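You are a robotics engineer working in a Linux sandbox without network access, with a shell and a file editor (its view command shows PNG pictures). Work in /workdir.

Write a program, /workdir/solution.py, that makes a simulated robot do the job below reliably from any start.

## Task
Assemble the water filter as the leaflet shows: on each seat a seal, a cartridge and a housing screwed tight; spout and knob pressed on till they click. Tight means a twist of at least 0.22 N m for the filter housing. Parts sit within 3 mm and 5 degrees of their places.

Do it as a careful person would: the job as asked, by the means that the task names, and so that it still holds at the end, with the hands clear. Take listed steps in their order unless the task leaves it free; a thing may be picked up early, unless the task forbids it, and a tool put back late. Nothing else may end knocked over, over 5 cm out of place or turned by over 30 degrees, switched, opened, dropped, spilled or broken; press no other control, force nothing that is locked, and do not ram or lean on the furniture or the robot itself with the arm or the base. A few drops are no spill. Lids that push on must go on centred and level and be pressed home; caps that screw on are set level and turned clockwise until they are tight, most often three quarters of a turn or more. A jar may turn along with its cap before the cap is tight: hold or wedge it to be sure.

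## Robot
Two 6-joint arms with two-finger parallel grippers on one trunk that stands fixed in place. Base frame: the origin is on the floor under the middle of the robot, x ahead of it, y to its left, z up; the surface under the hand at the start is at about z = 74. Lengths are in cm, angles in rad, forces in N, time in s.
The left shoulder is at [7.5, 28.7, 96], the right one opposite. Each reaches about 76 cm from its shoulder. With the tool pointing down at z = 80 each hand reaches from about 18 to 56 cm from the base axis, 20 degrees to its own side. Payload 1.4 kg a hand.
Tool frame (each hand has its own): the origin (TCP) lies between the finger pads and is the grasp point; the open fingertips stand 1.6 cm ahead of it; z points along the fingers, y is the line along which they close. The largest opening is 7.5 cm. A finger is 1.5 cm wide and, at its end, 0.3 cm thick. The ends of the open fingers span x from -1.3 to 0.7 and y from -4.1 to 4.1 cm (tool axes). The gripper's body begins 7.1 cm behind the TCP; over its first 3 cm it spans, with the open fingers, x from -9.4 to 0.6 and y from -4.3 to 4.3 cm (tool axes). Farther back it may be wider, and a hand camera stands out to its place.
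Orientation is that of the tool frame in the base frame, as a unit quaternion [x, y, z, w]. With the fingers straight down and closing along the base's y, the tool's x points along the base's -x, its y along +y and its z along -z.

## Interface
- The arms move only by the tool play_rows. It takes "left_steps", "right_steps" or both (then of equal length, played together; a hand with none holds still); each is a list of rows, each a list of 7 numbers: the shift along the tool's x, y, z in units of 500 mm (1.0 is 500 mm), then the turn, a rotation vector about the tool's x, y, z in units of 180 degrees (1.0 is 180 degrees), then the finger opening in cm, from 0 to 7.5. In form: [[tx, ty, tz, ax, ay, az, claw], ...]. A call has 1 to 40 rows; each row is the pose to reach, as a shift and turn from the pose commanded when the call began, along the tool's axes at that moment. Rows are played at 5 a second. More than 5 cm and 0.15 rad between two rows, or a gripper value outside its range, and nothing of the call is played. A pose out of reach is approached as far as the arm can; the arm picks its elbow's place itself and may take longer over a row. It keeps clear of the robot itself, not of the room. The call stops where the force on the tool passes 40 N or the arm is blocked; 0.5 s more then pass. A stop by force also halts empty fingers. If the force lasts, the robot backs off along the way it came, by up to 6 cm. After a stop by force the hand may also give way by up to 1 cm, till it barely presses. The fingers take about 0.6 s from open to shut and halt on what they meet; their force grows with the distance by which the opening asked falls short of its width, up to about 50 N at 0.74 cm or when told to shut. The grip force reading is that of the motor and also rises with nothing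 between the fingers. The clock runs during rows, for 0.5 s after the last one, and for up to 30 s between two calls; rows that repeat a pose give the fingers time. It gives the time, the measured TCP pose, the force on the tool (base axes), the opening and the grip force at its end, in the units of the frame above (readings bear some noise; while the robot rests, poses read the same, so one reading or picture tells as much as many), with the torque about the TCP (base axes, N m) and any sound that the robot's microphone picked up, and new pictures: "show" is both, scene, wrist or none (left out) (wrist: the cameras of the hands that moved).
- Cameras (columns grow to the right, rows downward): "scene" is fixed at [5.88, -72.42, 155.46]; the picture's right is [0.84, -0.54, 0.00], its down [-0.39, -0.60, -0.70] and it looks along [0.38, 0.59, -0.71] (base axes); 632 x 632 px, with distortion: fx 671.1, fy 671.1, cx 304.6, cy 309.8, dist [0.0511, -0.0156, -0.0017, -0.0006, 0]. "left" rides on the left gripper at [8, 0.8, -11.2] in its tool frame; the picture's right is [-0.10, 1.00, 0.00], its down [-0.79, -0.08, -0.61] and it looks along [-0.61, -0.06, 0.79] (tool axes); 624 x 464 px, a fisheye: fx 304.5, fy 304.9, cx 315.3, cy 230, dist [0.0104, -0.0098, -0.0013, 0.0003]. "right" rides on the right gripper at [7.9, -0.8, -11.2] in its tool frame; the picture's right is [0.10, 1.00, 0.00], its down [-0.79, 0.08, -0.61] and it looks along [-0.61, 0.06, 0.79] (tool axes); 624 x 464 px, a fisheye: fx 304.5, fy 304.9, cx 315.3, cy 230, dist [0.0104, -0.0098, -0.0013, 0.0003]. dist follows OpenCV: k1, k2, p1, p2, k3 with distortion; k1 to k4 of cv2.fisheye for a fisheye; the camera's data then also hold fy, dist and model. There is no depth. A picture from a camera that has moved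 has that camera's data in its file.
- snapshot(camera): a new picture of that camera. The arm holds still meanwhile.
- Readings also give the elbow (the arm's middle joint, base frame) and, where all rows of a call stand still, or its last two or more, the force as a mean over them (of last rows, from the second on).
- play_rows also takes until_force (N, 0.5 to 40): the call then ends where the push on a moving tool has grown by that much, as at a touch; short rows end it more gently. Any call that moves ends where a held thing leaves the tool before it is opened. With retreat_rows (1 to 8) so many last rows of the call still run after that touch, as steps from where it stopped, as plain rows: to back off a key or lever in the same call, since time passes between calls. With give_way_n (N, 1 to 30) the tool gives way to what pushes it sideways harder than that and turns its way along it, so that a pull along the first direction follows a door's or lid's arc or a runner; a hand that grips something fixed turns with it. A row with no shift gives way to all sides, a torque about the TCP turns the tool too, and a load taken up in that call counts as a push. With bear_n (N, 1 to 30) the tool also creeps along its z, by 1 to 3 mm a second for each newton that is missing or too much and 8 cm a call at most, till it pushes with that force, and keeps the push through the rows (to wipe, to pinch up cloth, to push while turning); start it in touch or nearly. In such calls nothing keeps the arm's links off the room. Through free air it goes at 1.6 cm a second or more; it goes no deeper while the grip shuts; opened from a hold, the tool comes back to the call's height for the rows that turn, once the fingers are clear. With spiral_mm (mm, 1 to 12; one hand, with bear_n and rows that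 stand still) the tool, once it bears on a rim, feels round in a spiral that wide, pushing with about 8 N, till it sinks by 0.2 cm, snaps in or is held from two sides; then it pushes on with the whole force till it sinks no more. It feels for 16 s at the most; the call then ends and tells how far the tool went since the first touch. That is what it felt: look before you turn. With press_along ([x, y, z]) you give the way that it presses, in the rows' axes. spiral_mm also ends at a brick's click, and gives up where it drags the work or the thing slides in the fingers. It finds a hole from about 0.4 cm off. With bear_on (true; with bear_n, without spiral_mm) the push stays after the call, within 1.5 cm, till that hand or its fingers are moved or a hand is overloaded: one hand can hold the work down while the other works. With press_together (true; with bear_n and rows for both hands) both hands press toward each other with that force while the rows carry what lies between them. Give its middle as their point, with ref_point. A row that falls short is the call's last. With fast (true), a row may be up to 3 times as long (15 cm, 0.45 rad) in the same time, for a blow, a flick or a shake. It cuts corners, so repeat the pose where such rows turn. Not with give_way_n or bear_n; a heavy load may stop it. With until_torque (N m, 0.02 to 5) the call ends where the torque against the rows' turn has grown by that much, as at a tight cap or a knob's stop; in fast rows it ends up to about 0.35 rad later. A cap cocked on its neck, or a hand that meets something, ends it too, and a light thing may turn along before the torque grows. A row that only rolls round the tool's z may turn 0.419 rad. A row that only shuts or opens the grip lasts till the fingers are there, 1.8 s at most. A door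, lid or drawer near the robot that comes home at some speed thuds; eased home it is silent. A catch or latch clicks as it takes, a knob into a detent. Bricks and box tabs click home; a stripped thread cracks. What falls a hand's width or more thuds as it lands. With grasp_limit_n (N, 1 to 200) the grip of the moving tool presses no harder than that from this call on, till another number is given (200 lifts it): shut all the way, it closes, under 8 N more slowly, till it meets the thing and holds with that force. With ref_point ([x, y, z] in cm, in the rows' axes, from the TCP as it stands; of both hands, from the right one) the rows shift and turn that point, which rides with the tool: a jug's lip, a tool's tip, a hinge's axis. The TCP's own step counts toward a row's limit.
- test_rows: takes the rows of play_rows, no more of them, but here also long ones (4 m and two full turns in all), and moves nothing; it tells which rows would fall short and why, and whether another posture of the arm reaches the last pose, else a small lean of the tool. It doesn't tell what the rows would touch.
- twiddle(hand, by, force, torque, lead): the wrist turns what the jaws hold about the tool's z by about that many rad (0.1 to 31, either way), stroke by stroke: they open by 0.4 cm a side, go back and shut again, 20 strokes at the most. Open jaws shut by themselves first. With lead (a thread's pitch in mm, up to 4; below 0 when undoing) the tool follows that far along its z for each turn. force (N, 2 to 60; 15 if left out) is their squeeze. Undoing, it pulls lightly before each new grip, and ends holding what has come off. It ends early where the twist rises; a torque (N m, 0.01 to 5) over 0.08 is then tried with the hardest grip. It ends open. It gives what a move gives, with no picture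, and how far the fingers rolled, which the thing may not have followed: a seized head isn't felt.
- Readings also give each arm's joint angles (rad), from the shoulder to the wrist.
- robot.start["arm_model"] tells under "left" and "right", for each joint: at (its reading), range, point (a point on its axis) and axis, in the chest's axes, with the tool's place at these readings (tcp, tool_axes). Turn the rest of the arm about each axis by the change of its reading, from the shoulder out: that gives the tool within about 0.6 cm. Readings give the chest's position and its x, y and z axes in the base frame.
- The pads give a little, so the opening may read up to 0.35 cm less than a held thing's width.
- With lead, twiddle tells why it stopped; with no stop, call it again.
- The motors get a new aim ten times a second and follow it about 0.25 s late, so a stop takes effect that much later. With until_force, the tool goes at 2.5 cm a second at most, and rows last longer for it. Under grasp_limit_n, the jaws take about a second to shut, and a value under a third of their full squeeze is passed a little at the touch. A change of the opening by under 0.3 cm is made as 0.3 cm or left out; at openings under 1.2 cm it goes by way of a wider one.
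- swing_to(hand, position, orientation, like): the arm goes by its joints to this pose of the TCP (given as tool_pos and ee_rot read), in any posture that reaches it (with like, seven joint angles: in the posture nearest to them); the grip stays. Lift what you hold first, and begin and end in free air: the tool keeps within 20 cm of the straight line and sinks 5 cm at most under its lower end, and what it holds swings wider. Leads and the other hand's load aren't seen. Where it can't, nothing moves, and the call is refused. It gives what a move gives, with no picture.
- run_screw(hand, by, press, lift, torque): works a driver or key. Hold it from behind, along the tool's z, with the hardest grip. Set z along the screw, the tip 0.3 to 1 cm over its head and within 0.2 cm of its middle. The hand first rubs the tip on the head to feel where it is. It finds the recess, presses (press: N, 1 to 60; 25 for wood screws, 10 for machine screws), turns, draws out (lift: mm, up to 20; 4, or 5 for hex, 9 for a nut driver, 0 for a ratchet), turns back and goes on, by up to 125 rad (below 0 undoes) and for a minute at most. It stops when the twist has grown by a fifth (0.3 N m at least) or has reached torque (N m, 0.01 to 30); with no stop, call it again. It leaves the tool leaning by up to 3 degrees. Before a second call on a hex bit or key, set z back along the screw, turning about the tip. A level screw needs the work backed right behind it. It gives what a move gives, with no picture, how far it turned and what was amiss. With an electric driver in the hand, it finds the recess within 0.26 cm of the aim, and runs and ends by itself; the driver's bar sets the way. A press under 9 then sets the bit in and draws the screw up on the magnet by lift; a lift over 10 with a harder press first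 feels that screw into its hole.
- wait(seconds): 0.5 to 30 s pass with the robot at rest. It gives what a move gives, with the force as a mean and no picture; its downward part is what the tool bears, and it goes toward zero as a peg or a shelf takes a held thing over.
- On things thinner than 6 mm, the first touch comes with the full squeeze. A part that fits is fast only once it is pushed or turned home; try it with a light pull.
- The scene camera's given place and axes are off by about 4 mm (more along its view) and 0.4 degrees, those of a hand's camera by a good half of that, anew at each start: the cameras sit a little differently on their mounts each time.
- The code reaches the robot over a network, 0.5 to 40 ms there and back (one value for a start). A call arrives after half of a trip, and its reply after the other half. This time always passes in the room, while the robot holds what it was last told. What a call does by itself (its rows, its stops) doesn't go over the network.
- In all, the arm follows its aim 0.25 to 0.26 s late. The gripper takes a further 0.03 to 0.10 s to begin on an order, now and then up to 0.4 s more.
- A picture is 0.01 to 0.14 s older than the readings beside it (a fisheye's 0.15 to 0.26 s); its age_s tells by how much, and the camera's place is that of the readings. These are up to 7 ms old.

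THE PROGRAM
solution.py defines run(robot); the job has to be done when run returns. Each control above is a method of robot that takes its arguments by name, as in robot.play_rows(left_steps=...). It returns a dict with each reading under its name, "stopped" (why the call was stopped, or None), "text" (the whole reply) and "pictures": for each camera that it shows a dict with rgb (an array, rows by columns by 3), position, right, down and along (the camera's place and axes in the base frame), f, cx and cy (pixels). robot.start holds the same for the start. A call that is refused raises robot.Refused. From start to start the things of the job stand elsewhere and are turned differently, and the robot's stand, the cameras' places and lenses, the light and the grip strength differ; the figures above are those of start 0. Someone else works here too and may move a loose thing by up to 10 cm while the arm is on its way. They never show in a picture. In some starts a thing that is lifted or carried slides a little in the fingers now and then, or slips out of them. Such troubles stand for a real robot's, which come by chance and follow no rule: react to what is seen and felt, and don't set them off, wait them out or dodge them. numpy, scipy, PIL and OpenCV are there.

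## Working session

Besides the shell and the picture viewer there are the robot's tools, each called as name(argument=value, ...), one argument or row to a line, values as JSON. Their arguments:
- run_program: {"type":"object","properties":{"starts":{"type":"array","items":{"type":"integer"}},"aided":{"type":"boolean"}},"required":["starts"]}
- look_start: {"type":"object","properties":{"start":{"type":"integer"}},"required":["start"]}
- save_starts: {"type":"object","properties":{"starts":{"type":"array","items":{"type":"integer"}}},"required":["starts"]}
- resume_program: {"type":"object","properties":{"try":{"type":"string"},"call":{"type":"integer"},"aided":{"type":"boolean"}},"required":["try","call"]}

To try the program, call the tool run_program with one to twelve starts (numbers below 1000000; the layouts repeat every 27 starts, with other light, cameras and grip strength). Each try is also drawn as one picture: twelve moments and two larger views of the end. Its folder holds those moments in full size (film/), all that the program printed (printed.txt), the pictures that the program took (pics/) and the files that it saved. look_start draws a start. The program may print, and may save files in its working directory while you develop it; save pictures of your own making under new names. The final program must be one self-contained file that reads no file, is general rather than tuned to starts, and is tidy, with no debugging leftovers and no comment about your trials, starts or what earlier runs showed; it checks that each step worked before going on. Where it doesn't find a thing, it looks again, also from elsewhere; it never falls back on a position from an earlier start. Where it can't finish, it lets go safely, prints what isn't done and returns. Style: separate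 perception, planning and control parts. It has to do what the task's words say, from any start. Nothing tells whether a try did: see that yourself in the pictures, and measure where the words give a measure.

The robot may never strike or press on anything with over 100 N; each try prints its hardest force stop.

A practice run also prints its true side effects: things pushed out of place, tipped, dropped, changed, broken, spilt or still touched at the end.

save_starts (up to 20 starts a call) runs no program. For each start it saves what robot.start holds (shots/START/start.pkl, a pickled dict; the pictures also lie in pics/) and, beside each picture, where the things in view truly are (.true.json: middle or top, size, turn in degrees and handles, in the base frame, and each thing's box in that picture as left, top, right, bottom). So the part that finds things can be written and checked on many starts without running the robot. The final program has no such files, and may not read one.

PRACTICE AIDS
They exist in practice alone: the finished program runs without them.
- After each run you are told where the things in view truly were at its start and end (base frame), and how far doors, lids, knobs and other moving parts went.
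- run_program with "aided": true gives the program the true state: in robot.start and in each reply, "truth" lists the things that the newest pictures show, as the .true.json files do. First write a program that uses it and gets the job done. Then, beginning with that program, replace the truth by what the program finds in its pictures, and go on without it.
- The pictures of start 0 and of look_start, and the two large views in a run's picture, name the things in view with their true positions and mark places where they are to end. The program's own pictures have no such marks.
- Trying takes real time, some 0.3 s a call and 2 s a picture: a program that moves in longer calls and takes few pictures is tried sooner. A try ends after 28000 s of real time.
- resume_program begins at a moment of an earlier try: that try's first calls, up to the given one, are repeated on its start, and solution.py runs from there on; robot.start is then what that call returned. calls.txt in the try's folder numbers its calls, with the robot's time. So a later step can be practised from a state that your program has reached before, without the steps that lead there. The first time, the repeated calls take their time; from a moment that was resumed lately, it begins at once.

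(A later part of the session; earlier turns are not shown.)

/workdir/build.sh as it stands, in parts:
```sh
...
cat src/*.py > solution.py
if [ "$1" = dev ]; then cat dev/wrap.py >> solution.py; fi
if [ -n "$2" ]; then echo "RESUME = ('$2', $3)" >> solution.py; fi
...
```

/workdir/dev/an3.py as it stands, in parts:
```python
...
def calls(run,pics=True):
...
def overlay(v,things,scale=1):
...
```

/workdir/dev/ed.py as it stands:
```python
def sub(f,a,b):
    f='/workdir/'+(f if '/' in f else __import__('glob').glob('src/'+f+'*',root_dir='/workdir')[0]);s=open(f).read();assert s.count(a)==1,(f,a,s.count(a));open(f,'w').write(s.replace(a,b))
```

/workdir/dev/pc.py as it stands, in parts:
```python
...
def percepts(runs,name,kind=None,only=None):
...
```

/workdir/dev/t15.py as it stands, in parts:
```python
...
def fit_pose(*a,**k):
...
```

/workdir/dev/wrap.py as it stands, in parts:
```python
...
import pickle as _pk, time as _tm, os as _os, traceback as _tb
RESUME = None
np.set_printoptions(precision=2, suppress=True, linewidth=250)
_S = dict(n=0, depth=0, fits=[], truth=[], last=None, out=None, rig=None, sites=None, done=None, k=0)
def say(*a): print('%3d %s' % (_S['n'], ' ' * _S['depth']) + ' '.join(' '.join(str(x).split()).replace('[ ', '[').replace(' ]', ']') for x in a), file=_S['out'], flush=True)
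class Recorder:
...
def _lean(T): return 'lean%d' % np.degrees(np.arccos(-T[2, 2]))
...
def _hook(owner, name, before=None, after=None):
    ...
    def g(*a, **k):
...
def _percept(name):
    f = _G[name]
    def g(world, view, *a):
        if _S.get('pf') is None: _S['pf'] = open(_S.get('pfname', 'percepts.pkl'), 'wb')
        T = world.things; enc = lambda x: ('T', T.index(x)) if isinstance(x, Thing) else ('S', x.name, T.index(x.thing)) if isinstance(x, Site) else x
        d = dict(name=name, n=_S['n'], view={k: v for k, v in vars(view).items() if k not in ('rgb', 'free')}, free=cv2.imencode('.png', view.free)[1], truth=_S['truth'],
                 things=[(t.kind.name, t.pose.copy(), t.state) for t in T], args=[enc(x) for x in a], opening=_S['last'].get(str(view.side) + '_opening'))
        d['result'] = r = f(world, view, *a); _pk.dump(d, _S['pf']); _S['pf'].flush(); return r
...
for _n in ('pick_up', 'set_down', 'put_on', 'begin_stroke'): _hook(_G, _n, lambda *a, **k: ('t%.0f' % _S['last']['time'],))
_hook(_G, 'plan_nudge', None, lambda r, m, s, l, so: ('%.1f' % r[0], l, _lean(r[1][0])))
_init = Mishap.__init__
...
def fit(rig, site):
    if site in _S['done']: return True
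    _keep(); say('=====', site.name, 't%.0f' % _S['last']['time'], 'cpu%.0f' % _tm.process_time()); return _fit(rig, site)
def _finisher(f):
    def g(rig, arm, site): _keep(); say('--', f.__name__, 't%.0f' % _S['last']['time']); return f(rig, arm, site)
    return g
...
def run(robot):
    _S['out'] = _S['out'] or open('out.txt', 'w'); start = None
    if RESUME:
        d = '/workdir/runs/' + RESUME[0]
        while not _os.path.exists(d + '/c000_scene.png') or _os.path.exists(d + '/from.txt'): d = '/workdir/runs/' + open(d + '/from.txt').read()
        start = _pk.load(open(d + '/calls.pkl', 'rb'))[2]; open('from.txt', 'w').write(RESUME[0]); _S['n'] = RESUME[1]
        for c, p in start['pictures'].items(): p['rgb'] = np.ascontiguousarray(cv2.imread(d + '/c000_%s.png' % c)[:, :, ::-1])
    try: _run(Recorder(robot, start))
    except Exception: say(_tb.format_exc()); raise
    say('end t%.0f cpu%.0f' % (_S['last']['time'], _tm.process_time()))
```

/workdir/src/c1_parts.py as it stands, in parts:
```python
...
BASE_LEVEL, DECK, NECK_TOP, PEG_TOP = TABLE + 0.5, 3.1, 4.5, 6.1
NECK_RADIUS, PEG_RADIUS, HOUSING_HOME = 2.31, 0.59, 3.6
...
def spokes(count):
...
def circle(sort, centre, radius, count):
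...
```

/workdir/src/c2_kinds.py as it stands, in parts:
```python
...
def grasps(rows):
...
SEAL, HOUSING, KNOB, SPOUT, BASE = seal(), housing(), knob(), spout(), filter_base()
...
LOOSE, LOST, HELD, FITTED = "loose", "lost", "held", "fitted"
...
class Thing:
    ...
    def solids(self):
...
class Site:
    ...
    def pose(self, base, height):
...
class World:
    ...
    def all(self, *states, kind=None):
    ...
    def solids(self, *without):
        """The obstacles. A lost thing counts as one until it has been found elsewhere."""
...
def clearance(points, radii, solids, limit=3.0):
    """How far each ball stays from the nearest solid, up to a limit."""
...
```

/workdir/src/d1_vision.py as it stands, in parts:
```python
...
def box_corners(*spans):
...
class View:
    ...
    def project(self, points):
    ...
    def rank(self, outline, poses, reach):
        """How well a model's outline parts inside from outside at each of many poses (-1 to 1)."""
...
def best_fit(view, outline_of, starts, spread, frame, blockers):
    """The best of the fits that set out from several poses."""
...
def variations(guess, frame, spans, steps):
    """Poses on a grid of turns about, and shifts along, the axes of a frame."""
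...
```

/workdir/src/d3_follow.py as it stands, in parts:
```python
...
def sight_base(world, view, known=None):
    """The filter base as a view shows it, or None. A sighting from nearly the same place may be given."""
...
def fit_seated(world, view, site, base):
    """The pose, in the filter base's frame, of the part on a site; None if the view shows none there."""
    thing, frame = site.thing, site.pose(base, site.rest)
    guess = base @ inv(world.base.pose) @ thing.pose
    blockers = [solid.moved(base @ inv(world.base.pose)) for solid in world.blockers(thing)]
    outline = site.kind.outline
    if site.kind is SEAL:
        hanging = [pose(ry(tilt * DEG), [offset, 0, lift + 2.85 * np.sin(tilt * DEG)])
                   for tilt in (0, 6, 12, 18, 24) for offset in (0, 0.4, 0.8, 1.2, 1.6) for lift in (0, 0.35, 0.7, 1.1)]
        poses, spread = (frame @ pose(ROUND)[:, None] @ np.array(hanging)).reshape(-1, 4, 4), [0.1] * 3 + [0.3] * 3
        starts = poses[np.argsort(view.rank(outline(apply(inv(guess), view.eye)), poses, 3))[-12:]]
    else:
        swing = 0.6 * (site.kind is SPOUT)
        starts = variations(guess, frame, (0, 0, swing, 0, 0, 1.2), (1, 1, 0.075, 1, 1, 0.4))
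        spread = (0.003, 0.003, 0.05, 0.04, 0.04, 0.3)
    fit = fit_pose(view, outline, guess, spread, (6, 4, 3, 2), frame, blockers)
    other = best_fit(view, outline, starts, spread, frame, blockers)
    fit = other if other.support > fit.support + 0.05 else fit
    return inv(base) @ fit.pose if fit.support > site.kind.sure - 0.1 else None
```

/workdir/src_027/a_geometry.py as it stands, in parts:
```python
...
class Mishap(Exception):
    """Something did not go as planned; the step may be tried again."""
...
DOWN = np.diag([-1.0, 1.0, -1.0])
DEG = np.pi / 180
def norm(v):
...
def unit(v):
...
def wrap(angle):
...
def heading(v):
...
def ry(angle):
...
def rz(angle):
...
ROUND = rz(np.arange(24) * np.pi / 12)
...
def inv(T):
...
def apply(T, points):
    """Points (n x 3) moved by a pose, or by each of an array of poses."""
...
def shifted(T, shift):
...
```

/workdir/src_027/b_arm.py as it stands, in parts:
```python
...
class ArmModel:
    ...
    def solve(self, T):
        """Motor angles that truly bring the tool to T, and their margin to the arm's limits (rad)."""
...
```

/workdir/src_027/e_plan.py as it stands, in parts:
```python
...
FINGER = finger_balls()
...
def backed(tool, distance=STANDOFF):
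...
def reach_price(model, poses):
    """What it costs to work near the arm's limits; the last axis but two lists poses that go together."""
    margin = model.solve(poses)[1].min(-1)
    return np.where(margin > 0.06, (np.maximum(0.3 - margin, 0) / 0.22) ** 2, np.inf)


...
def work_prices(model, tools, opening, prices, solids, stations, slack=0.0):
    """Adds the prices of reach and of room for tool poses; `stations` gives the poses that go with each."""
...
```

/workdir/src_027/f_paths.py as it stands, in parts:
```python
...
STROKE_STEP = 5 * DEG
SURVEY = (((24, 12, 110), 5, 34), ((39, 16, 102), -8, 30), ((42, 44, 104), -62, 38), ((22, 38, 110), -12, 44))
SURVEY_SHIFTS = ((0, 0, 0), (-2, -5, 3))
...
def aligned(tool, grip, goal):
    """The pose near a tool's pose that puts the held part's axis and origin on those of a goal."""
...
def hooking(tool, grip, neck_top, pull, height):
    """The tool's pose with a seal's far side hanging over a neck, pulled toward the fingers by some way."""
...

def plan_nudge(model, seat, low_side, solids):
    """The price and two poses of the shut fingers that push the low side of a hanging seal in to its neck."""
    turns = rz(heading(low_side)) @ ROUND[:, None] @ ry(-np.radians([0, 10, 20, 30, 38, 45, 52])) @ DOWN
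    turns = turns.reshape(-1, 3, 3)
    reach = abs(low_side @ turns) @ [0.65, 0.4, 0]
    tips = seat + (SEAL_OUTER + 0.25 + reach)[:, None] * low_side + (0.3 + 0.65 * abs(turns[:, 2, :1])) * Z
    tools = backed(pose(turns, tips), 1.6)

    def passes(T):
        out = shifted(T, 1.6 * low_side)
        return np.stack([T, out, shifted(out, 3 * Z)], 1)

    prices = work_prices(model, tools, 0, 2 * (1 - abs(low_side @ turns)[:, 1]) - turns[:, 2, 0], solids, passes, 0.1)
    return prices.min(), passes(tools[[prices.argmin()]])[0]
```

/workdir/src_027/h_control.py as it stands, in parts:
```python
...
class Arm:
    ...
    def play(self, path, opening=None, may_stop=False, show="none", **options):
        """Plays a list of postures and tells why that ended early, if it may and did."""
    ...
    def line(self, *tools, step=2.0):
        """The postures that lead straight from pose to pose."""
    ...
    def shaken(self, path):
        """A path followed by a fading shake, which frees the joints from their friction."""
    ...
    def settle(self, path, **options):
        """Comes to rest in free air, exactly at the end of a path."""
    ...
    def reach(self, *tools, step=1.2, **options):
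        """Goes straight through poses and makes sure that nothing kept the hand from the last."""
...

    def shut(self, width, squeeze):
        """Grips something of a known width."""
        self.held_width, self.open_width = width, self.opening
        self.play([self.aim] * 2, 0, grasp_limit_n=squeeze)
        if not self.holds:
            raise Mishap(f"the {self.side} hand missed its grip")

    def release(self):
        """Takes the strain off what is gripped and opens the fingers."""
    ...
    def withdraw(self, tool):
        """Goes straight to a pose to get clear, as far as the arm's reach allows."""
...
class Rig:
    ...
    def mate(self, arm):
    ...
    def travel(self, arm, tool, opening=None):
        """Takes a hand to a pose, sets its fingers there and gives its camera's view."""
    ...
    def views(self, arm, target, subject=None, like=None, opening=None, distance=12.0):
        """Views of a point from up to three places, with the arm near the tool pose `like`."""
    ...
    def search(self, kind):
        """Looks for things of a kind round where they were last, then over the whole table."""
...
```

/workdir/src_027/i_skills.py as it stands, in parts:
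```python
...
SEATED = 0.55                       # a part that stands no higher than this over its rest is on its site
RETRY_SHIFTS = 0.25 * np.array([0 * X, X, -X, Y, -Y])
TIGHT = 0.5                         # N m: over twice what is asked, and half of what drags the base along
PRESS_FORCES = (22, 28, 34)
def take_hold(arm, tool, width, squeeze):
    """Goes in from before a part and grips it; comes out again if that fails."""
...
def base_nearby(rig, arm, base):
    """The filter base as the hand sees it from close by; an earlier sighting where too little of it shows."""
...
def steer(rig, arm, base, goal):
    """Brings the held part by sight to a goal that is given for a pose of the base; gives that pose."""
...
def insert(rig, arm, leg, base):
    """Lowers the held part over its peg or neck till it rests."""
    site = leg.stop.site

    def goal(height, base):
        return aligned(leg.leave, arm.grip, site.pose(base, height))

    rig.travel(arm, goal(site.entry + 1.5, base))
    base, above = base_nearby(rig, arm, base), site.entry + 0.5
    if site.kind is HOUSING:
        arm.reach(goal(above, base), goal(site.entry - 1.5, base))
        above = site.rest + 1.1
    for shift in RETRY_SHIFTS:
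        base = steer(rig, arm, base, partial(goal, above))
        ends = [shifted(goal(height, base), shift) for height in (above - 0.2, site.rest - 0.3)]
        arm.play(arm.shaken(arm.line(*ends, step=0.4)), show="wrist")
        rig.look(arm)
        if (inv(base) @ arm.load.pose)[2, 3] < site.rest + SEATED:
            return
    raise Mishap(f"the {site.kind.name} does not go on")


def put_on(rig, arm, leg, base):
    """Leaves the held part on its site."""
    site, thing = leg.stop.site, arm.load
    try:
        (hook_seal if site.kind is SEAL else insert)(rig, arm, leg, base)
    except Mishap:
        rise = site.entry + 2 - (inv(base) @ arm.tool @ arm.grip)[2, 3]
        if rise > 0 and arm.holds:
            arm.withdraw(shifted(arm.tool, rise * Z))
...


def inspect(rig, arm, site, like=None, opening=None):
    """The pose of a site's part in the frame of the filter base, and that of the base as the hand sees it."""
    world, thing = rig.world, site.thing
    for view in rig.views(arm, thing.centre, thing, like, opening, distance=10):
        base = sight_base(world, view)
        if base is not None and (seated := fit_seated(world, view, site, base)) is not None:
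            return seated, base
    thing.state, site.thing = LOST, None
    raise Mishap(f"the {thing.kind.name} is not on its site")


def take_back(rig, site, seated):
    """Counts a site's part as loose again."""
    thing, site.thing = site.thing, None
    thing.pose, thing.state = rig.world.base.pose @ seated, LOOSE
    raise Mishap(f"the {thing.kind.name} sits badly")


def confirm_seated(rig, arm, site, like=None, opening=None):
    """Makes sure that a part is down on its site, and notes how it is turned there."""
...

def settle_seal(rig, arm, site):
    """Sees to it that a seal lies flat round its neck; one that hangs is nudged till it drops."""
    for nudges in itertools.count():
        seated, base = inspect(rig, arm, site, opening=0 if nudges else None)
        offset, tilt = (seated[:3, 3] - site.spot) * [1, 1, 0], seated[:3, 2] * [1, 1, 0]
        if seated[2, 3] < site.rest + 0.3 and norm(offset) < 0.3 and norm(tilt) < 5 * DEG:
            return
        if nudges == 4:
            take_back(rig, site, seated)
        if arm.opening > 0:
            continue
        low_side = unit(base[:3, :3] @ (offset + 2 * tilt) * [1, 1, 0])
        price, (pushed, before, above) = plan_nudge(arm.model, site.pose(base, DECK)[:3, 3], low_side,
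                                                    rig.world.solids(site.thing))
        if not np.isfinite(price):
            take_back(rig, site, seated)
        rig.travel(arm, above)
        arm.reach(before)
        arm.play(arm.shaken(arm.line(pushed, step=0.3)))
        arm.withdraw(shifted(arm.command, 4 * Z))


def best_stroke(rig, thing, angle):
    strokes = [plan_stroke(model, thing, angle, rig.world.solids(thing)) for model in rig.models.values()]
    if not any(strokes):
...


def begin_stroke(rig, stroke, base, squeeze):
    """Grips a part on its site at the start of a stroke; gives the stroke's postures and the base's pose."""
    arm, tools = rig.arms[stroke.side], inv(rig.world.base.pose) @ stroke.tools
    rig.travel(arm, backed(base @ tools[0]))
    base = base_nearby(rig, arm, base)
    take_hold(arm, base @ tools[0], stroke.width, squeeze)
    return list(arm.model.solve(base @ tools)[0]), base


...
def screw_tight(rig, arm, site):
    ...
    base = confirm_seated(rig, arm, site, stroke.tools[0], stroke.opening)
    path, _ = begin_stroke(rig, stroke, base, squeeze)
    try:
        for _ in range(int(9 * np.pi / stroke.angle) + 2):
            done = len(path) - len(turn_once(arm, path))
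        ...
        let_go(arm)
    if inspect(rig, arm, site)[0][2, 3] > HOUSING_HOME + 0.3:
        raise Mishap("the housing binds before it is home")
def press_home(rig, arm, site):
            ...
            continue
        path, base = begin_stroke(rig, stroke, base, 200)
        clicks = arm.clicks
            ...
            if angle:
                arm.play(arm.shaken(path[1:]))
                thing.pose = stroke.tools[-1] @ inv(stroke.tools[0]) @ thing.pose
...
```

View /workdir/v/a.png

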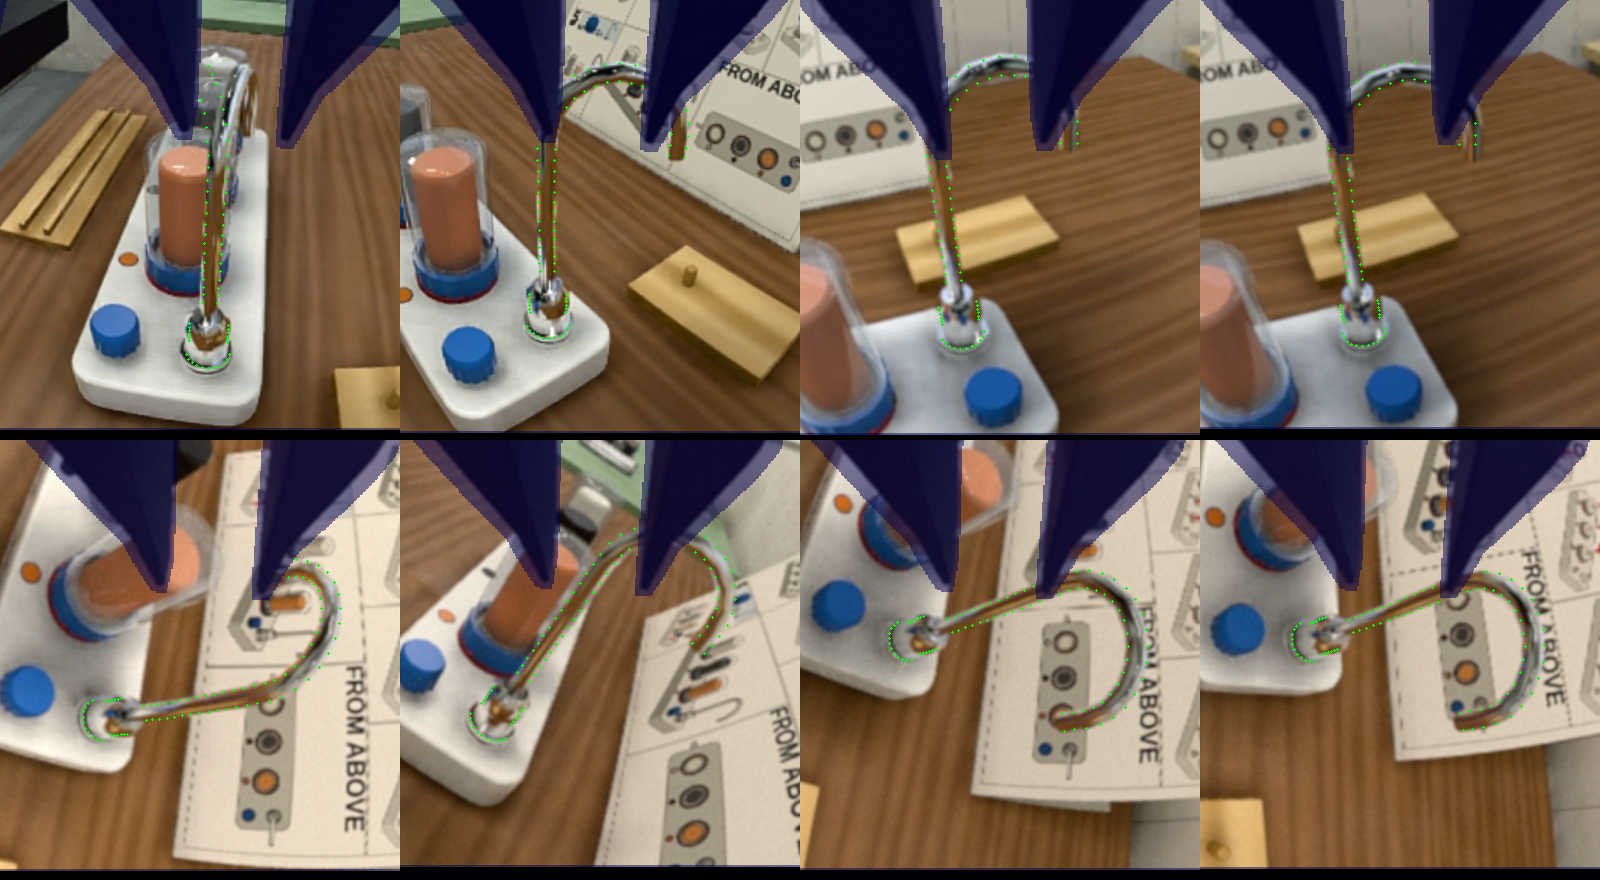

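```bash
cd /workdir && for r in 12 18; do echo == $r; awk '/press_home/{c++} c>=2' runs/027_start$r/out.txt | grep -v "sight_base\|shut" | cut -c1-150; done; cat > /tmp/x.py <<'E'
exec(open('/workdir/dev/an3.py').read())
for run,a,b in (('027_start12',494,530),('027_start18',380,412)):
    L=calls(run)
    for n in range(a,min(b,len(L))):
        r=L[n][2];t=[x for x in r.get('truth') or [] if 'swivel' in x['name']];B=[x for x in r.get('truth') or [] if 'filter base' in x['name']]
        if t and B: print(n,'%.1f'%np.degrees(wrap((t[0]['yaw']-B[0]['yaw'])*DEG)),end='; ')
    print()
E
python3 /tmp/x.py; tail -n 25 runs/027_start18/printed.txt | cut -c1-300
```

```text
== 12
497 -- press_home t1612
497 plan_stroke left want -169 6.4 lean63 35 deg 3.0 
497 plan_stroke right want -169 1.9 lean63 110 deg 3.0 
499 fit_seated [0.01 0. 3.77] tilt [0. 0.] yaw 171 0.63/1.00 0.60/0.87 | T [11. 2.6 3.8] tilt 0 yaw 171 
499 plan_stroke right want -171 2.0 lean63 110 deg 3.0 
499 begin_stroke t1619
505 plan_stroke left want -61 3.0 lean63 35 deg 3.0 
505 plan_stroke right want -61 0.1 lean63 61 deg 3.0 
506 fit_seated [-0.08 -0.03 3.06] tilt [1. -0.] yaw 95 0.71/0.80 0.72/0.91 | T [14.8 4.4 3.8] tilt 0 yaw 59 
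506 plan_stroke right want -95 0.1 lean63 95 deg 3.0 
506 begin_stroke t1641
512 plan_stroke left want 0 0.1 lean63 0 deg 3.0 
512 plan_stroke right want 0 0.1 lean63 0 deg 3.0 
515 fit_seated [0.04 0. 3.87] tilt [-0. 0.] yaw 24 0.51/0.77 0.61/0.82 | T [16. 1.8 3.8] tilt 0 yaw -8 
515 plan_stroke left want -24 0.1 lean63 24 deg 3.0 
515 begin_stroke t1668
521 plan_stroke left want 0 0.1 lean63 0 deg 3.0 
521 plan_stroke right want 0 0.1 lean63 0 deg 3.0 
522 fit_seated [0. -0.01 3.97] tilt [-0. -1.] yaw -4 0.61/0.77 0.60/0.87 | T [16. 1.6 3.8] tilt 0 yaw -13 
522 plan_stroke left want 4 0.1 lean63 4 deg 3.0 
522 begin_stroke t1686
527 press 22 N clicks 1 
528 !!  snap 
528 press 28 N clicks 2 
531 end t1714 cpu43
== 18
382 -- press_home t1037
382 plan_stroke left want -169 15.9 lean68 5 deg 3.0 
382 plan_stroke right want -169 3.8 lean63 75 deg 3.0 
384 fit_seated [-0.02 -0.02 3.91] tilt [0. -1.] yaw 171 0.55/0.93 0.43/0.98 | T [11. 2.68 3.8] tilt 0 yaw 170 
384 plan_stroke right want -171 4.0 lean63 80 deg 3.0 
384 begin_stroke t1042
391 plan_stroke left want -91 13.5 lean68 5 deg 3.0 
391 plan_stroke right want -91 1.6 lean63 80 deg 3.0 
392 fit_seated [-0.04 -0. 3.44] tilt [-0. -1.] yaw 91 0.56/0.90 0.59/0.91 | T [13.48 4.8 3.8] tilt 0 yaw 90 
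392 plan_stroke right want -91 1.7 lean63 75 deg 3.0 
392 begin_stroke t1066
398 plan_stroke left want -16 6.8 lean68 10 deg 3.0 
398 plan_stroke right want -16 0.8 lean63 16 deg 3.0 
399 fit_seated [-0.05 -0.02 3.78] tilt [1. -1.] yaw 15 0.71/0.94 0.72/0.94 | T [15.91 2.91 3.8] tilt 0 yaw 15 
399 plan_stroke right want -15 0.6 lean63 15 deg 3.0 
399 begin_stroke t1087
405 plan_stroke left want 0 1.6 lean68 0 deg 3.0 
405 plan_stroke right want 0 0.6 lean63 0 deg 3.0 
406 fit_seated [-0.03 -0.01 3.87] tilt [1. -1.] yaw 0 0.73/0.93 0.71/0.93 | T [15.99 2.31 3.8] tilt 0 yaw 0 
406 plan_stroke right want 0 0.6 lean63 0 deg 3.0 
406 begin_stroke t1106
411 press 22 N clicks 1 
412 !! stopped in row 20 (right hand): the arm was blocked; the commanded pose is now the measure  
412 press 28 N clicks 1 
413 !! stopped in row 12 (right hand): the arm was blocked; the commanded pose is now the measure snap 
413 press 34 N clicks 2 
416 end t1138 cpu34
494 171.0; 495 170.0; 496 171.0; 497 171.0; 498 171.0; 499 171.0; 500 171.0; 501 171.0; 502 171.0; 503 61.0; 504 60.0; 505 60.0; 506 60.0; 507 60.0; 508 87.0; 509 87.0; 510 -8.0; 511 -8.0; 512 -8.0; 513 -8.0; 514 -8.0; 515 -8.0; 516 -8.0; 517 9.0; 518 9.0; 519 -15.0; 520 -14.0; 521 -13.0; 522 -13.0; 523 -13.0; 524 -13.0; 525 -13.0; 526 -9.0; 527 -9.0; 528 -9.0; 529 -9.0; 
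380 169.0; 381 170.0; 382 170.0; 383 170.0; 384 170.0; 385 170.0; 386 170.0; 387 169.0; 388 91.0; 389 91.0; 390 91.0; 391 91.0; 392 91.0; 393 91.0; 394 91.0; 395 91.0; 396 17.0; 397 16.0; 398 16.0; 399 16.0; 400 16.0; 401 16.0; 402 16.0; 403 1.0; 404 1.0; 405 1.0; 406 1.0; 407 1.0; 408 1.0; 409 1.0; 410 1.0; 411 2.0; 
seal on seat 1, attempt 1: the seal sits badly
seal on seat 2, attempt 1: no seal was found within reach
seal on seat 2, attempt 2: no seal was found within reach
seal on seat 2, attempt 3: no seal was found within reach
seal on seat 2, attempt 4: no seal was found within reach
seal on seat 2, attempt 5: no seal was found within reach
seal on seat 2, attempt 6: no seal was found within reach
seal on seat 2, attempt 7: no seal was found within reach
housing on seat 1, attempt 1: the housing binds before it is home
housing on seat 1, attempt 2: the housing binds before it is home
housing on seat 1, attempt 3: the housing binds before it is home
housing on seat 1, attempt 4: the housing binds before it is home
housing on seat 1, attempt 5: the housing binds before it is home
housing on seat 1, attempt 6: the housing binds before it is home
housing on seat 1, attempt 7: the housing binds before it is home
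Not done: seal on seat 2, housing on seat 1, housing on seat 2
```

```bash
cd /workdir && cat > dev/t17.py <<'E'
exec(open('/workdir/dev/pc.py').read())
ims=[]
for d in percepts('027_start18','fit_seated','seal',[57]):
    site,base=d.args;w=d.world;v=d.view;k=site.kind
    r=fit_seated(w,v,site,base)
    for T in (r,d.result):
        I=overlay(v,[Thing(k,base@T)],4);cx,cy=(v.project(apply(base@T,k.centre))*4).astype(int);I=cv2.copyMakeBorder(I,250,250,250,250,0)[cy:cy+500,cx:cx+500];ims.append(I[::-1,::-1])
cv2.imwrite('v/a.png',np.hstack(ims))
E
python3 dev/t17.py
```

```text
(no output)
```

View /workdir/v/a.png

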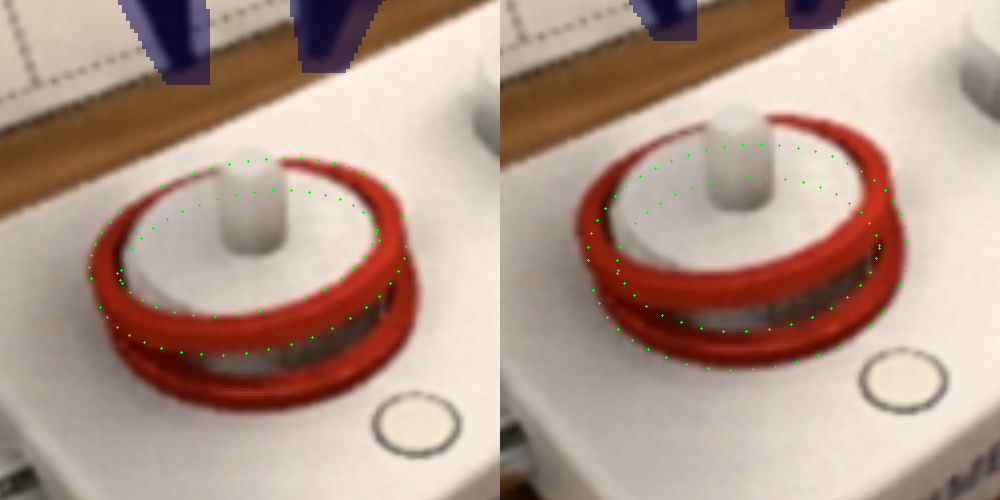

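```bash
cd /workdir && python3 - <<'E'
exec(open('dev/ed.py').read())
s=open('src/d3_follow.py').read()
a=s.index("    outline = site.kind.outline\n")
s=s[:a]+'''    outline = site.kind.outline
    if site.kind is SEAL:
        hanging = [pose(ry(tilt * DEG), [offset, 0, lift + 2.85 * np.sin(tilt * DEG)])
                   for tilt in (0, 6, 12, 18, 24) for offset in (0, 0.4, 0.8, 1.2, 1.6) for lift in (0, 0.35, 0.7, 1.1)]
        poses, spread = (frame @ pose(ROUND)[:, None] @ np.array(hanging)).reshape(-1, 4, 4), [0.1] * 3 + [0.3] * 3
        starts = poses[np.argsort(view.rank(outline(apply(inv(guess), view.eye)), poses, 3))[-12:]]
    else:
        starts = variations(guess, frame, (0, 0, 0.6 * (site.kind is SPOUT), 0, 0, 1.2), (1, 1, 0.06, 1, 1, 0.4))
        spread = (0.004, 0.004, 0.002, 0.05, 0.05, 0.3)
    fit = fit_pose(view, outline, guess, spread, (6, 4, 3, 2), frame, blockers)
    other = best_fit(view, outline, starts, spread, frame, blockers)
    if other.support > fit.support + (0.2 if site.kind is SPOUT else 0.05):
        fit = other
    return inv(base) @ fit.pose if fit.support > 0.42 else None
'''
open('src/d3_follow.py','w').write(s)

sub('h_','''    def shut(self, width, squeeze):''','''    def circle(self, tool, radius):
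        """Slides out from a pose and round it, trembling all the while."""
        angles = np.linspace(0, 2.5 * np.pi, 26)
        ring = radius * np.minimum(angles / 1.5, 1)[:, None] * (rz(angles) @ X)
        path = self.model.solve(shifted(tool, ring))[0] + 0.6 * self.SHAKE * (-1) ** np.arange(26)[:, None]
        self.play(self.line(tool, step=0.4) + list(path) + [self.model.solve(tool)[0]] * 2)

    def shut(self, width, squeeze):''')
sub('i_','''RETRY_SHIFTS = 0.25 * np.array([0 * X, X, -X, Y, -Y])
''','''SEARCH_RADII = (0.55, 0.85, 1.15, 0.7)
''')
s=open('src/i_skills.py').read()
a=s.index('    """Lowers the held part over its peg');b=s.index('def put_on(')
s=s[:a]+'''    """Lowers the held part over its peg or neck till it rests; on a rim it feels round for the way."""
    site = leg.stop.site

    def goal(height, base):
        return aligned(leg.leave, arm.grip, site.pose(base, height))

    def offset():
        return (arm.tool @ arm.grip - site.pose(base, 0))[:3, 3] @ base[:3, :3]

    rig.travel(arm, goal(site.entry + 1.5, base))
    base, above = base_nearby(rig, arm, base), site.entry + 0.5
    if site.kind is HOUSING:
        arm.reach(goal(above, base), goal(site.entry - 1.5, base))
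        above = site.rest + 1.1
    base = steer(rig, arm, base, partial(goal, above))
    arm.play(arm.shaken(arm.line(goal(site.rest - 0.3, base), step=0.4)))
    if offset()[2] < site.rest + SEATED and site.kind is not HOUSING:
        return
    for radius in SEARCH_RADII:
        arm.circle(goal(offset()[2] - 0.6, base), radius)
        there = shifted(goal(site.rest - 0.3, base), base[:3, :2] @ offset()[:2])
        arm.play(arm.shaken(arm.line(there, step=0.4)))
        if offset()[2] < site.rest + SEATED:
            return
    raise Mishap(f"the {site.kind.name} does not go on")


'''+s[b:]
a=s.index('def inspect(');b=s.index('def take_back(')
s=s[:a]+'''def inspect(rig, arm, site, like=None, opening=None):
    """The pose of a site's part in the frame of the filter base, and that of the base as the hand sees it."""
    world, thing = rig.world, site.thing
    for view in rig.views(arm, thing.centre, thing, like, opening, distance=10):
        base = sight_base(world, view)
        if base is not None and (seated := fit_seated(world, view, site, base)) is not None:
            return seated, base
    thing.state, known = LOST, list(world.things)
    rig.search(thing.kind)
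    found = [other for other in world.all(LOOSE, kind=thing.kind) if other not in known]
    if any(norm((other.centre - thing.centre)[:2]) > 2 for other in found):
        site.thing = None
        raise Mishap(f"the {thing.kind.name} has left its site")
    world.things = [other for other in world.things if other is not thing and other not in found] + [thing]
    thing.state = FITTED
    raise Mishap(f"the {thing.kind.name} is not to be seen on its site")


'''+s[b:]
a=s.index('def settle_seal(');b=s.index('def best_stroke(')
s=s[:a]+'''def settle_seal(rig, arm, site):
    """Sees to it that a seal lies flat round its neck: its low side is pushed in, its high side pressed down."""
    press = None
    for _ in range(8):
        seated, base = inspect(rig, arm, site, opening=None if press is None else 0)
        offset, tilt = (seated[:3, 3] - site.spot) * [1, 1, 0], seated[:3, 2] * [1, 1, 0]
        if seated[2, 3] < site.rest + 0.25 and norm(offset) < 0.35 and norm(tilt) < 5 * DEG:
            return
        press = norm(offset) < (0.55 if press is False else 0.3) and not press
        low_side = unit(base[:3, :3] @ (offset + 2 * tilt) * [1, 1, 0])
        plans = [plan_touch(model, site.pose(base, DECK)[:3, 3], low_side, press, rig.world.solids(site.thing))
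                 for model in (arm.model, rig.mate(arm).model)]
        if np.isinf(plans[0][0]) and np.isfinite(plans[1][0]):
            arm = rig.mate(arm)
        elif np.isfinite(plans[0][0]) and arm.opening == 0:
            end, before, above = plans[0][1]
            rig.travel(arm, above)
            arm.reach(before)
            arm.play(arm.shaken(arm.line(end, step=0.3)))
            arm.play(arm.line(before, above))
    take_back(rig, site, seated)


'''+s[b:]
open('src/i_skills.py','w').write(s)
E
```

```text
(no output)
```

```bash
cd /workdir && python3 - <<'E'
exec(open('dev/ed.py').read())
sub('h_','''    def circle(self, tool, radius):
        """Slides out from a pose and round it, trembling all the while."""
        angles = np.linspace(0, 2.5 * np.pi, 26)
        ring = radius * np.minimum(angles / 1.5, 1)[:, None] * (rz(angles) @ X)
        path = self.model.solve(shifted(tool, ring))[0] + 0.6 * self.SHAKE * (-1) ** np.arange(26)[:, None]
        self.play(self.line(tool, step=0.4) + list(path) + [self.model.solve(tool)[0]] * 2)
''','''    def slide(self, *tools, step=0.4):
        """Goes through poses in light touch with something; a tremble keeps the joints from sticking."""
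        path = self.line(*tools, step=step)
        self.play([q + 0.6 * self.SHAKE * (-1) ** i for i, q in enumerate(path)] + path[-1:] * 2)
''')
sub('i_','''        arm.circle(goal(offset()[2] - 0.6, base), radius)
''','''        arm.slide(*shifted(goal(offset()[2] - 0.6, base), radius * SEARCH_PATH))
''')
sub('i_','''SEARCH_RADII = (0.55, 0.85, 1.15, 0.7)
''','''SEARCH_RADII = (0.55, 0.85, 1.15, 0.7)
SEARCH_PATH = np.vstack([0 * X, spokes(18), spokes(18)[:4], 0 * X])
''')
s=open('src/i_skills.py').read()
a=s.index('def settle_seal(');b=s.index('def best_stroke(')
s=s[:a]+'''def settle_seal(rig, arm, site):
    """Sees to it that a seal lies flat round its neck. If not, it is pushed in and drawn down by turns."""
    push = None
    for _ in range(8):
        seated, base = inspect(rig, arm, site)
        offset, tilt = (seated[:3, 3] - site.spot) * [1, 1, 0], seated[:3, 2] * [1, 1, 0]
        if seated[2, 3] < site.rest + 0.25 and norm(offset) < 0.35 and norm(tilt) < 5 * DEG:
            return
        push = norm(offset) > 0.5 if push is None else not push
        low_side = unit(base[:3, :3] @ (offset + 2 * tilt) * [1, 1, 0])
        side, stations = (low_side, PUSH_IN) if push else (-low_side, DRAW_DOWN)
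        price, tools = plan_touch(arm.model, site.pose(base, DECK)[:3, 3], side, stations, rig.world.solids(site.thing))
        if np.isfinite(price):
            rig.travel(arm, tools[0], opening=0)
            arm.reach(tools[1])
            arm.slide(*tools[2:-1], step=0.2)
            arm.withdraw(tools[-1])
    take_back(rig, site, seated)


'''+s[b:]
open('src/i_skills.py','w').write(s)
s=open('src/f_paths.py').read()
a=s.index('def plan_nudge(')
s=s[:a]+'''def plan_touch(model, seat, side, stations, solids):
    """The price and the poses that lead the shut fingertips through stations on one side of a seat."""
    turns = rz(heading(side)) @ ROUND[:, None] @ ry(-np.radians([0, 10, 20, 30, 38, 45, 52])) @ DOWN
    turns = turns.reshape(-1, 3, 3)
    tips = seat + (abs(side @ turns) @ [0.65, 0.4, 0])[:, None] * side + 0.65 * abs(turns[:, 2, :1]) * Z
    tools, shifts = backed(pose(turns, tips), 1.6), np.array(stations) @ [side, Z]
    prices = 2 * (1 - abs(side @ turns)[:, 1]) - turns[:, 2, 0]
    prices = work_prices(model, tools, 0, prices, solids, lambda T: shifted(T[:, None], shifts[[-2, 0, 1, -1]]), 0.1)
    return prices.min(), shifted(tools[prices.argmin()], shifts)
'''
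s=s.replace('''SURVEY = (''','''# The fingertips' way at a seal that hangs on its neck: distances from the axis and heights over the deck.
PUSH_IN = ((4.7, 4), (4.7, 0.3), (2.7, 0.3), (3.3, 0.5), (3.3, 4))
DRAW_DOWN = ((1.95, 5), (1.95, 2.7), (1.95, 1.45), (2.8, 1.25), (2.55, 0.5), (2.7, 4))
SURVEY = (''',1)
open('src/f_paths.py','w').write(s)

sub('i_','''def begin_stroke(rig, stroke, base, squeeze):
    """Grips a part on its site at the start of a stroke; gives the stroke's postures and the base's pose."""
    arm, tools = rig.arms[stroke.side], inv(rig.world.base.pose) @ stroke.tools
    rig.travel(arm, backed(base @ tools[0]))
    base = base_nearby(rig, arm, base)
    take_hold(arm, base @ tools[0], stroke.width, squeeze)
    return list(arm.model.solve(base @ tools)[0]), base
''','''def begin_stroke(rig, stroke, base, squeeze):
    """Grips a part on its site at the start of a stroke; gives the stroke's poses and the base's."""
    arm, tools = rig.arms[stroke.side], inv(rig.world.base.pose) @ stroke.tools
    rig.travel(arm, backed(base @ tools[0]))
    base = base_nearby(rig, arm, base)
    take_hold(arm, base @ tools[0], stroke.width, squeeze)
    return base @ tools, base
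''')
sub('i_','''    path, _ = begin_stroke(rig, stroke, base, squeeze)
    try:
        for _ in range(int(9 * np.pi / stroke.angle) + 2):''','''    tools, _ = begin_stroke(rig, stroke, base, squeeze)
    try:
        sunk = site.rest - (inv(rig.world.base.pose) @ thing.pose)[2, 3]
        if sunk > 0.3:      # it may have dropped past the start of its thread
            arm.slide(shifted(tools[0], (sunk + 0.6) * Z), shifted(tools[0], (sunk - 0.2) * Z), step=0.15)
            arm.release()
            arm.settle(arm.line(tools[0]))
            arm.shut(stroke.width, squeeze)
        path = list(arm.model.solve(tools)[0])
        for _ in range(int(9 * np.pi / stroke.angle) + 2):''')
sub('i_','''    if inspect(rig, arm, site)[0][2, 3] > HOUSING_HOME + 0.3:''','''    thing.pose = site.pose(rig.world.base.pose, HOUSING_HOME)
    if inspect(rig, arm, site)[0][2, 3] > HOUSING_HOME + 0.35:''')
sub('i_','''        path, base = begin_stroke(rig, stroke, base, 200)''','''        tools, base = begin_stroke(rig, stroke, base, 200)''')
sub('i_','''arm.play(arm.shaken(path[1:]))''','''arm.play(arm.shaken(list(arm.model.solve(tools[1:])[0])))''')
sub('e_','''    margin = model.solve(poses)[1].min(-1)
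    return np.where(margin > 0.06, (np.maximum(0.3 - margin, 0) / 0.22) ** 2, np.inf)''','''    q, margin = model.solve(poses)
    folded = ((q[..., 3] > -22 * DEG) & (abs(q[..., 5]) > 80 * DEG)).any(-1)      # the wrist follows poorly there
    return np.where(margin.min(-1) > 0.06, (np.maximum(0.3 - margin.min(-1), 0) / 0.22) ** 2 + 1.5 * folded, np.inf)''')
sub('dev/wrap.py',"_hook(_G, 'plan_nudge', None, lambda r, m, s, l, so: ('%.1f' % r[0], l, _lean(r[1][0])))","""_hook(_G, 'plan_touch', None, lambda r, m, s, l, st, so: ('push' if st is PUSH_IN else 'draw', '%.1f' % r[0], l, _lean(r[1][0])))
_hook(Arm, 'slide', None, lambda r, a, *t, **k: (len(t), 'lag', (a.tool - a.command)[:3, 3], 'F', np.array(a.reading[a.side + '_contact_force'])))
_hook(_G, 'let_go', lambda a: ('lag', (a.tool - a.command)[:3, 3]))""")
E
grep -n "def shifted" -A8 src/a_geometry.py; grep -n "def between" -A12 src/a_geometry.py; cat build.sh; ls runs/027_start18/s*.pkl runs/027_start1/s*.pkl | tr '\n' ' '; head -30 runs/027_start18/calls.txt | cut -c1-150
```

```text
115:def shifted(T, shift):
116-    return pose(T[..., :3, :3], T[..., :3, 3] + shift)
117-
118-
119-def turned(T, R, centre):
120-    """The pose T after the rotation R about a fixed point."""
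121-    return pose(R, centre - R @ centre) @ T
122-
123-
129:def between(A, B, steps):
130-    """Evenly spaced poses from A (left out) to B."""
131-    t = np.arange(1, steps + 1)[:, None] / steps
132-    turn = rot(t * rotvec(B[:3, :3] @ A[:3, :3].T))
133-    return pose(turn @ A[:3, :3], A[:3, 3] + t * (B[:3, 3] - A[:3, 3]))
134-
135-
136-def gauss_newton(residual, x, rounds=4):
137-    for _ in range(rounds):
138-        r = residual(x)
139-        J = np.array([(residual(x + 1e-5 * e) - r) / 1e-5 for e in np.eye(len(x))]).T
140-        x = x - np.linalg.lstsq(J, r, rcond=None)[0]
141-    return x
# sh build.sh [dev [RUN CALL]]: concatenates the sources; "dev" appends the recorder
cat src/*.py > solution.py
if [ "$1" = dev ]; then cat dev/wrap.py >> solution.py; fi
if [ -n "$2" ]; then echo "RESUME = ('$2', $3)" >> solution.py; fi
python3 -c "compile(open('solution.py').read(),'solution.py','exec')"; wc solution.py
runs/027_start1/s012.pkl runs/027_start1/s024.pkl runs/027_start1/s025.pkl runs/027_start1/s052.pkl runs/027_start1/s053.pkl runs/027_start1/s065.pkl runs/027_start1/s084.pkl runs/027_start1/s100.pkl runs/027_start1/s116.pkl runs/027_start1/s146.pkl runs/027_start1/s162.pkl runs/027_start1/s206.pkl runs/027_start1/s220.pkl runs/027_start1/s259.pkl runs/027_start1/s275.pkl runs/027_start1/s285.pkl runs/027_start18/s012.pkl runs/027_start18/s024.pkl runs/027_start18/s056.pkl runs/027_start18/s057.pkl runs/027_start18/s070.pkl runs/027_start18/s071.pkl runs/027_start18/s090.pkl runs/027_start18/s104.pkl runs/027_start18/s124.pkl runs/027_start18/s149.pkl runs/027_start18/s174.pkl runs/027_start18/s185.pkl runs/027_start18/s197.pkl runs/027_start18/s213.pkl runs/027_start18/s231.pkl runs/027_start18/s246.pkl runs/027_start18/s262.pkl runs/027_start18/s279.pkl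 runs/027_start18/s341.pkl runs/027_start18/s353.pkl runs/027_start18/s360.pkl runs/027_start18/s382.pkl 1 3.1 s play_rows
2 6.0 s play_rows
3 9.3 s play_rows
4 13.3 s play_rows
5 17.1 s play_rows
6 18.5 s play_rows
7 22.6 s play_rows
8 25.9 s play_rows
9 29.9 s play_rows
10 33.7 s play_rows
11 35.0 s play_rows
12 35.0 s snapshot
13 48.8 s play_rows
14 50.9 s play_rows
15 54.3 s play_rows
16 57.3 s play_rows
17 59.1 s play_rows
18 62.0 s play_rows
19 68.0 s play_rows
20 71.4 s play_rows
21 74.0 s play_rows
22 77.1 s play_rows
23 78.3 s play_rows
24 79.8 s play_rows
25 83.1 s play_rows
26 84.2 s play_rows
27 86.3 s play_rows
28 90.9 s play_rows
29 93.7 s play_rows
30 97.2 s play_rows
```

```bash
cd /workdir && python3 - <<'E'
exec(open('dev/ed.py').read())
sub('dev/wrap.py',"RESUME = None\n","RESUME = None; PARTS = 99\nclass Enough(Exception): pass\n")
sub('dev/wrap.py',"    if site in _S['done']: return True\n","    if site in _S['done']: return True\n    _S['k'] += 1\n    if _S['k'] > PARTS: raise Enough\n")
sub('dev/wrap.py',"    except Exception: say(_tb.format_exc()); raise","    except Enough: pass\n    except Exception: say(_tb.format_exc()); raise")
E
cat > build.sh <<'E'
# sh build.sh [dev [RUN CALL [PARTS]]]: concatenates the sources; "dev" appends the recorder
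cat src/*.py > solution.py
if [ "$1" = dev ]; then cat dev/wrap.py >> solution.py; fi
if [ -n "$2" ]; then echo "RESUME = ('$2', $3)" >> solution.py; fi
if [ -n "$4" ]; then echo "PARTS = $4" >> solution.py; fi
python3 -c "compile(open('solution.py').read(),'solution.py','exec')"; wc solution.py
E
timeout 500 python3 dev/fake.py 18 && sh build.sh dev 027_start18 24 1; grep -n "=====" runs/027_start18/out.txt | head -3
```

```text
15: 12 ===== seal on seat 1 t35 cpu11
75: 57 ===== seal on seat 3 t173 cpu14
96: 71 ===== seal on seat 2 t215 cpu15
Traceback (most recent call last):
  File "/workdir/dev/fake.py", line 51, in <module>
    _S.update(n=0,depth=0,out=open('/tmp/fake/%d.txt'%N,'w'));R=Fake(N);t0=time.process_time();run(R);print('layout',N,'t%.0f calls %d pics %d cpu %.0f'%(R.t,R.calls,R.pics,time.process_time()-t0),*R.hits,flush=True)
                                                                                               ~~~^^^
  File "wrap.py", line 146, in run
  File "/workdir/src/j_task.py", line 121, in run
    assemble(rig, sites, done)
    ~~~~~~~~^^^^^^^^^^^^^^^^^^
  File "wrap.py", line 132, in assemble
  File "/workdir/src/j_task.py", line 112, in assemble
    if done.issuperset(inside) and fit(rig, site):
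                                   ~~~^^^^^^^^^^^
  File "wrap.py", line 122, in fit
  File "/workdir/src/j_task.py", line 77, in fit
    fetch(rig, site)
    ~~~~~^^^^^^^^^^^
  File "/workdir/src/j_task.py", line 32, in fetch
    return pick_up(rig, leg, view)
  File "wrap.py", line 47, in g
    Rig.survey=_sv;Rig.search=lambda r,k:0
                     ^^^^^^^^^^
  File "wrap.py", line 90, in pick_up
  File "/workdir/src/i_skills.py", line 34, in pick_up
    seen = follow(world, view, thing)
  File "wrap.py", line 82, in g
AttributeError: 'V' object has no attribute 'free'
```

```bash
cd /workdir && python3 - <<'E'
exec(open('dev/ed.py').read())
sub('dev/wrap.py',"    def g(world, view, *a):\n","    def g(world, view, *a):\n        if not hasattr(view, 'free'): return f(world, view, *a)\n")
E
timeout 500 python3 dev/fake.py 18 && sh build.sh dev 027_start18 24 1
```

```text
The water filter is assembled.
layout 18 t1040 calls 375 pics 105 cpu 9 15:take_hold:-0.2 20:hook_seal:-0.2 21:hook_seal:-0.4 34:hook_seal:-0.3 35:hook_seal:-0.5 47:hook_seal:-0.2 48:hook_seal:-0.5
  2557  15734 122278 solution.py
```

```bash
cd /workdir && sed -n 1,32p /tmp/fake/18.txt | cut -c1-160; cat > /tmp/x.py <<'E'
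exec(open('/workdir/dev/an3.py').read())
for i,g in enumerate(SEAL.grasps.poses):
    if i%4: continue
    T=hooking(g,inv(g),pose(p=NECK_TOP*Z-2.7*X),.3,.03)
    P=np.vstack([apply(T,(FINGER[:,:3]+.235*Y)*[1,s,1]) for s in (1,-1)]);c=clearance(P,np.tile(FINGER[:,3],2),BASE.solids)
    tip=apply(T,box_corners((-.65,.65),(0,),(1.6,)));R=T@inv(g)
    print(round(np.degrees(np.arccos(-g[2,2]))),c.min().round(2),P[c.argmin()],tip[:,2],'ring',R[:3,3],'tool',g[:3,3],apply(g,1.6*Z))
E
python3 /tmp/x.py
```

```text
 12 base [64.43 5.4 74.5] -88.0 [0, 0] lacks ['spout holder']
 12 ===== seal on seat 1 t34 cpu1
 12 plan_leg left 0.5 [39.5 14. 75.83] lean29 o1.3 -> site lean31 
 12 plan_leg left 0.5 [39.5 5.5 75.83] lean29 o1.3 -> site lean31 
 12 plan_leg left 0.5 [39.5 -3. 75.83] lean29 o1.3 -> site lean31 
 14 pick_up t40
 14  follow seal [0. 0. 0.]   
 15  follow seal [0. 0. 0.]   
 17  shut w0.47 of 0.47 
 18  fit_held KEPT  w0.47 
 18 plan_leg left 0.1 [39.5 -3. 79.83] lean29 o1.3 -> site lean31 
 19 fit_held KEPT  w0.47 
 19 sight_base [0. 0. 0.] 0.0  held at [-17.86 -3.49 12.89] tilt [-19. 10.] 
 19 put_on t55
 20  fit_held KEPT  w0.47 
 20  fit_held KEPT  w0.47 
 20  sight_base [0. 0. 0.] 0.0  held at [-11.89 0.1 6.81] tilt [-10. 3.] 
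 21  fit_held KEPT  w0.47 
 21  sight_base [0. 0. 0.] 0.0  held at [-11.89 0.1 4.76] tilt [-10. 3.] 
 22  let_go lag [0. -0. -0.]
 24 -- settle_seal t66
 25 sight_base [0. 0. 0.] 0.0   
 25 fit_seated [0. -0. 3.1] tilt [0. 0.] yaw -14   
 25 ===== seal on seat 3 t69 cpu1
 25 plan_leg right 0.8 [39.5 14. 75.83] lean45 o1.3 -> site lean45 
 25 plan_leg right 0.8 [39.5 5.5 75.83] lean45 o1.3 -> site lean45 
 28 pick_up t79
 28  follow seal [0. 0. 0.]   
 29  follow seal [0. 0. 0.]   
 31  shut w0.47 of 0.47 
 32  fit_held KEPT  w0.47 
 32 plan_leg right 0.1 [39.5 14. 79.83] lean44 o1.3 -> site lean45 
10 0.13 [-2.25  2.52  4.61] [4.53 4.75] ring [-2.7   0.3   4.44] tool [0.21 2.68 1.27] [-0.07  2.68 -0.31]
10 0.13 [-3.15  2.52  4.61] [4.75 4.53] ring [-2.7   0.3   4.44] tool [-0.21  2.68  1.27] [ 0.07  2.68 -0.31]
20 0.12 [-3.09  2.52  4.63] [4.97 4.53] ring [-2.7   0.3   4.44] tool [-0.42  2.68  1.31] [ 0.13  2.68 -0.2 ]
30 0.11 [-2.98  2.52  4.64] [5.17 4.53] ring [-2.7   0.3   4.44] tool [-0.57  2.68  1.29] [ 0.23  2.68 -0.09]
38 0.11 [-2.85  2.52  4.65] [5.32 4.53] ring [-2.7   0.3   4.44] tool [-0.64  2.68  1.24] [ 0.34  2.68 -0.02]
45 0.1 [-2.7   2.51  4.65] [5.43 4.53] ring [-2.7   0.3   4.44] tool [-0.67  2.68  1.17] [0.46 2.68 0.04]
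52 0.11 [-2.52  2.52  4.65] [5.54 4.53] ring [-2.7   0.3   4.44] tool [-0.66  2.68  1.08] [0.6  2.68 0.09]
58 0.12 [-2.35  2.52  4.65] [5.61 4.53] ring [-2.7   0.3   4.44] tool [-0.62  2.68  0.98] [0.74 2.68 0.13]
```

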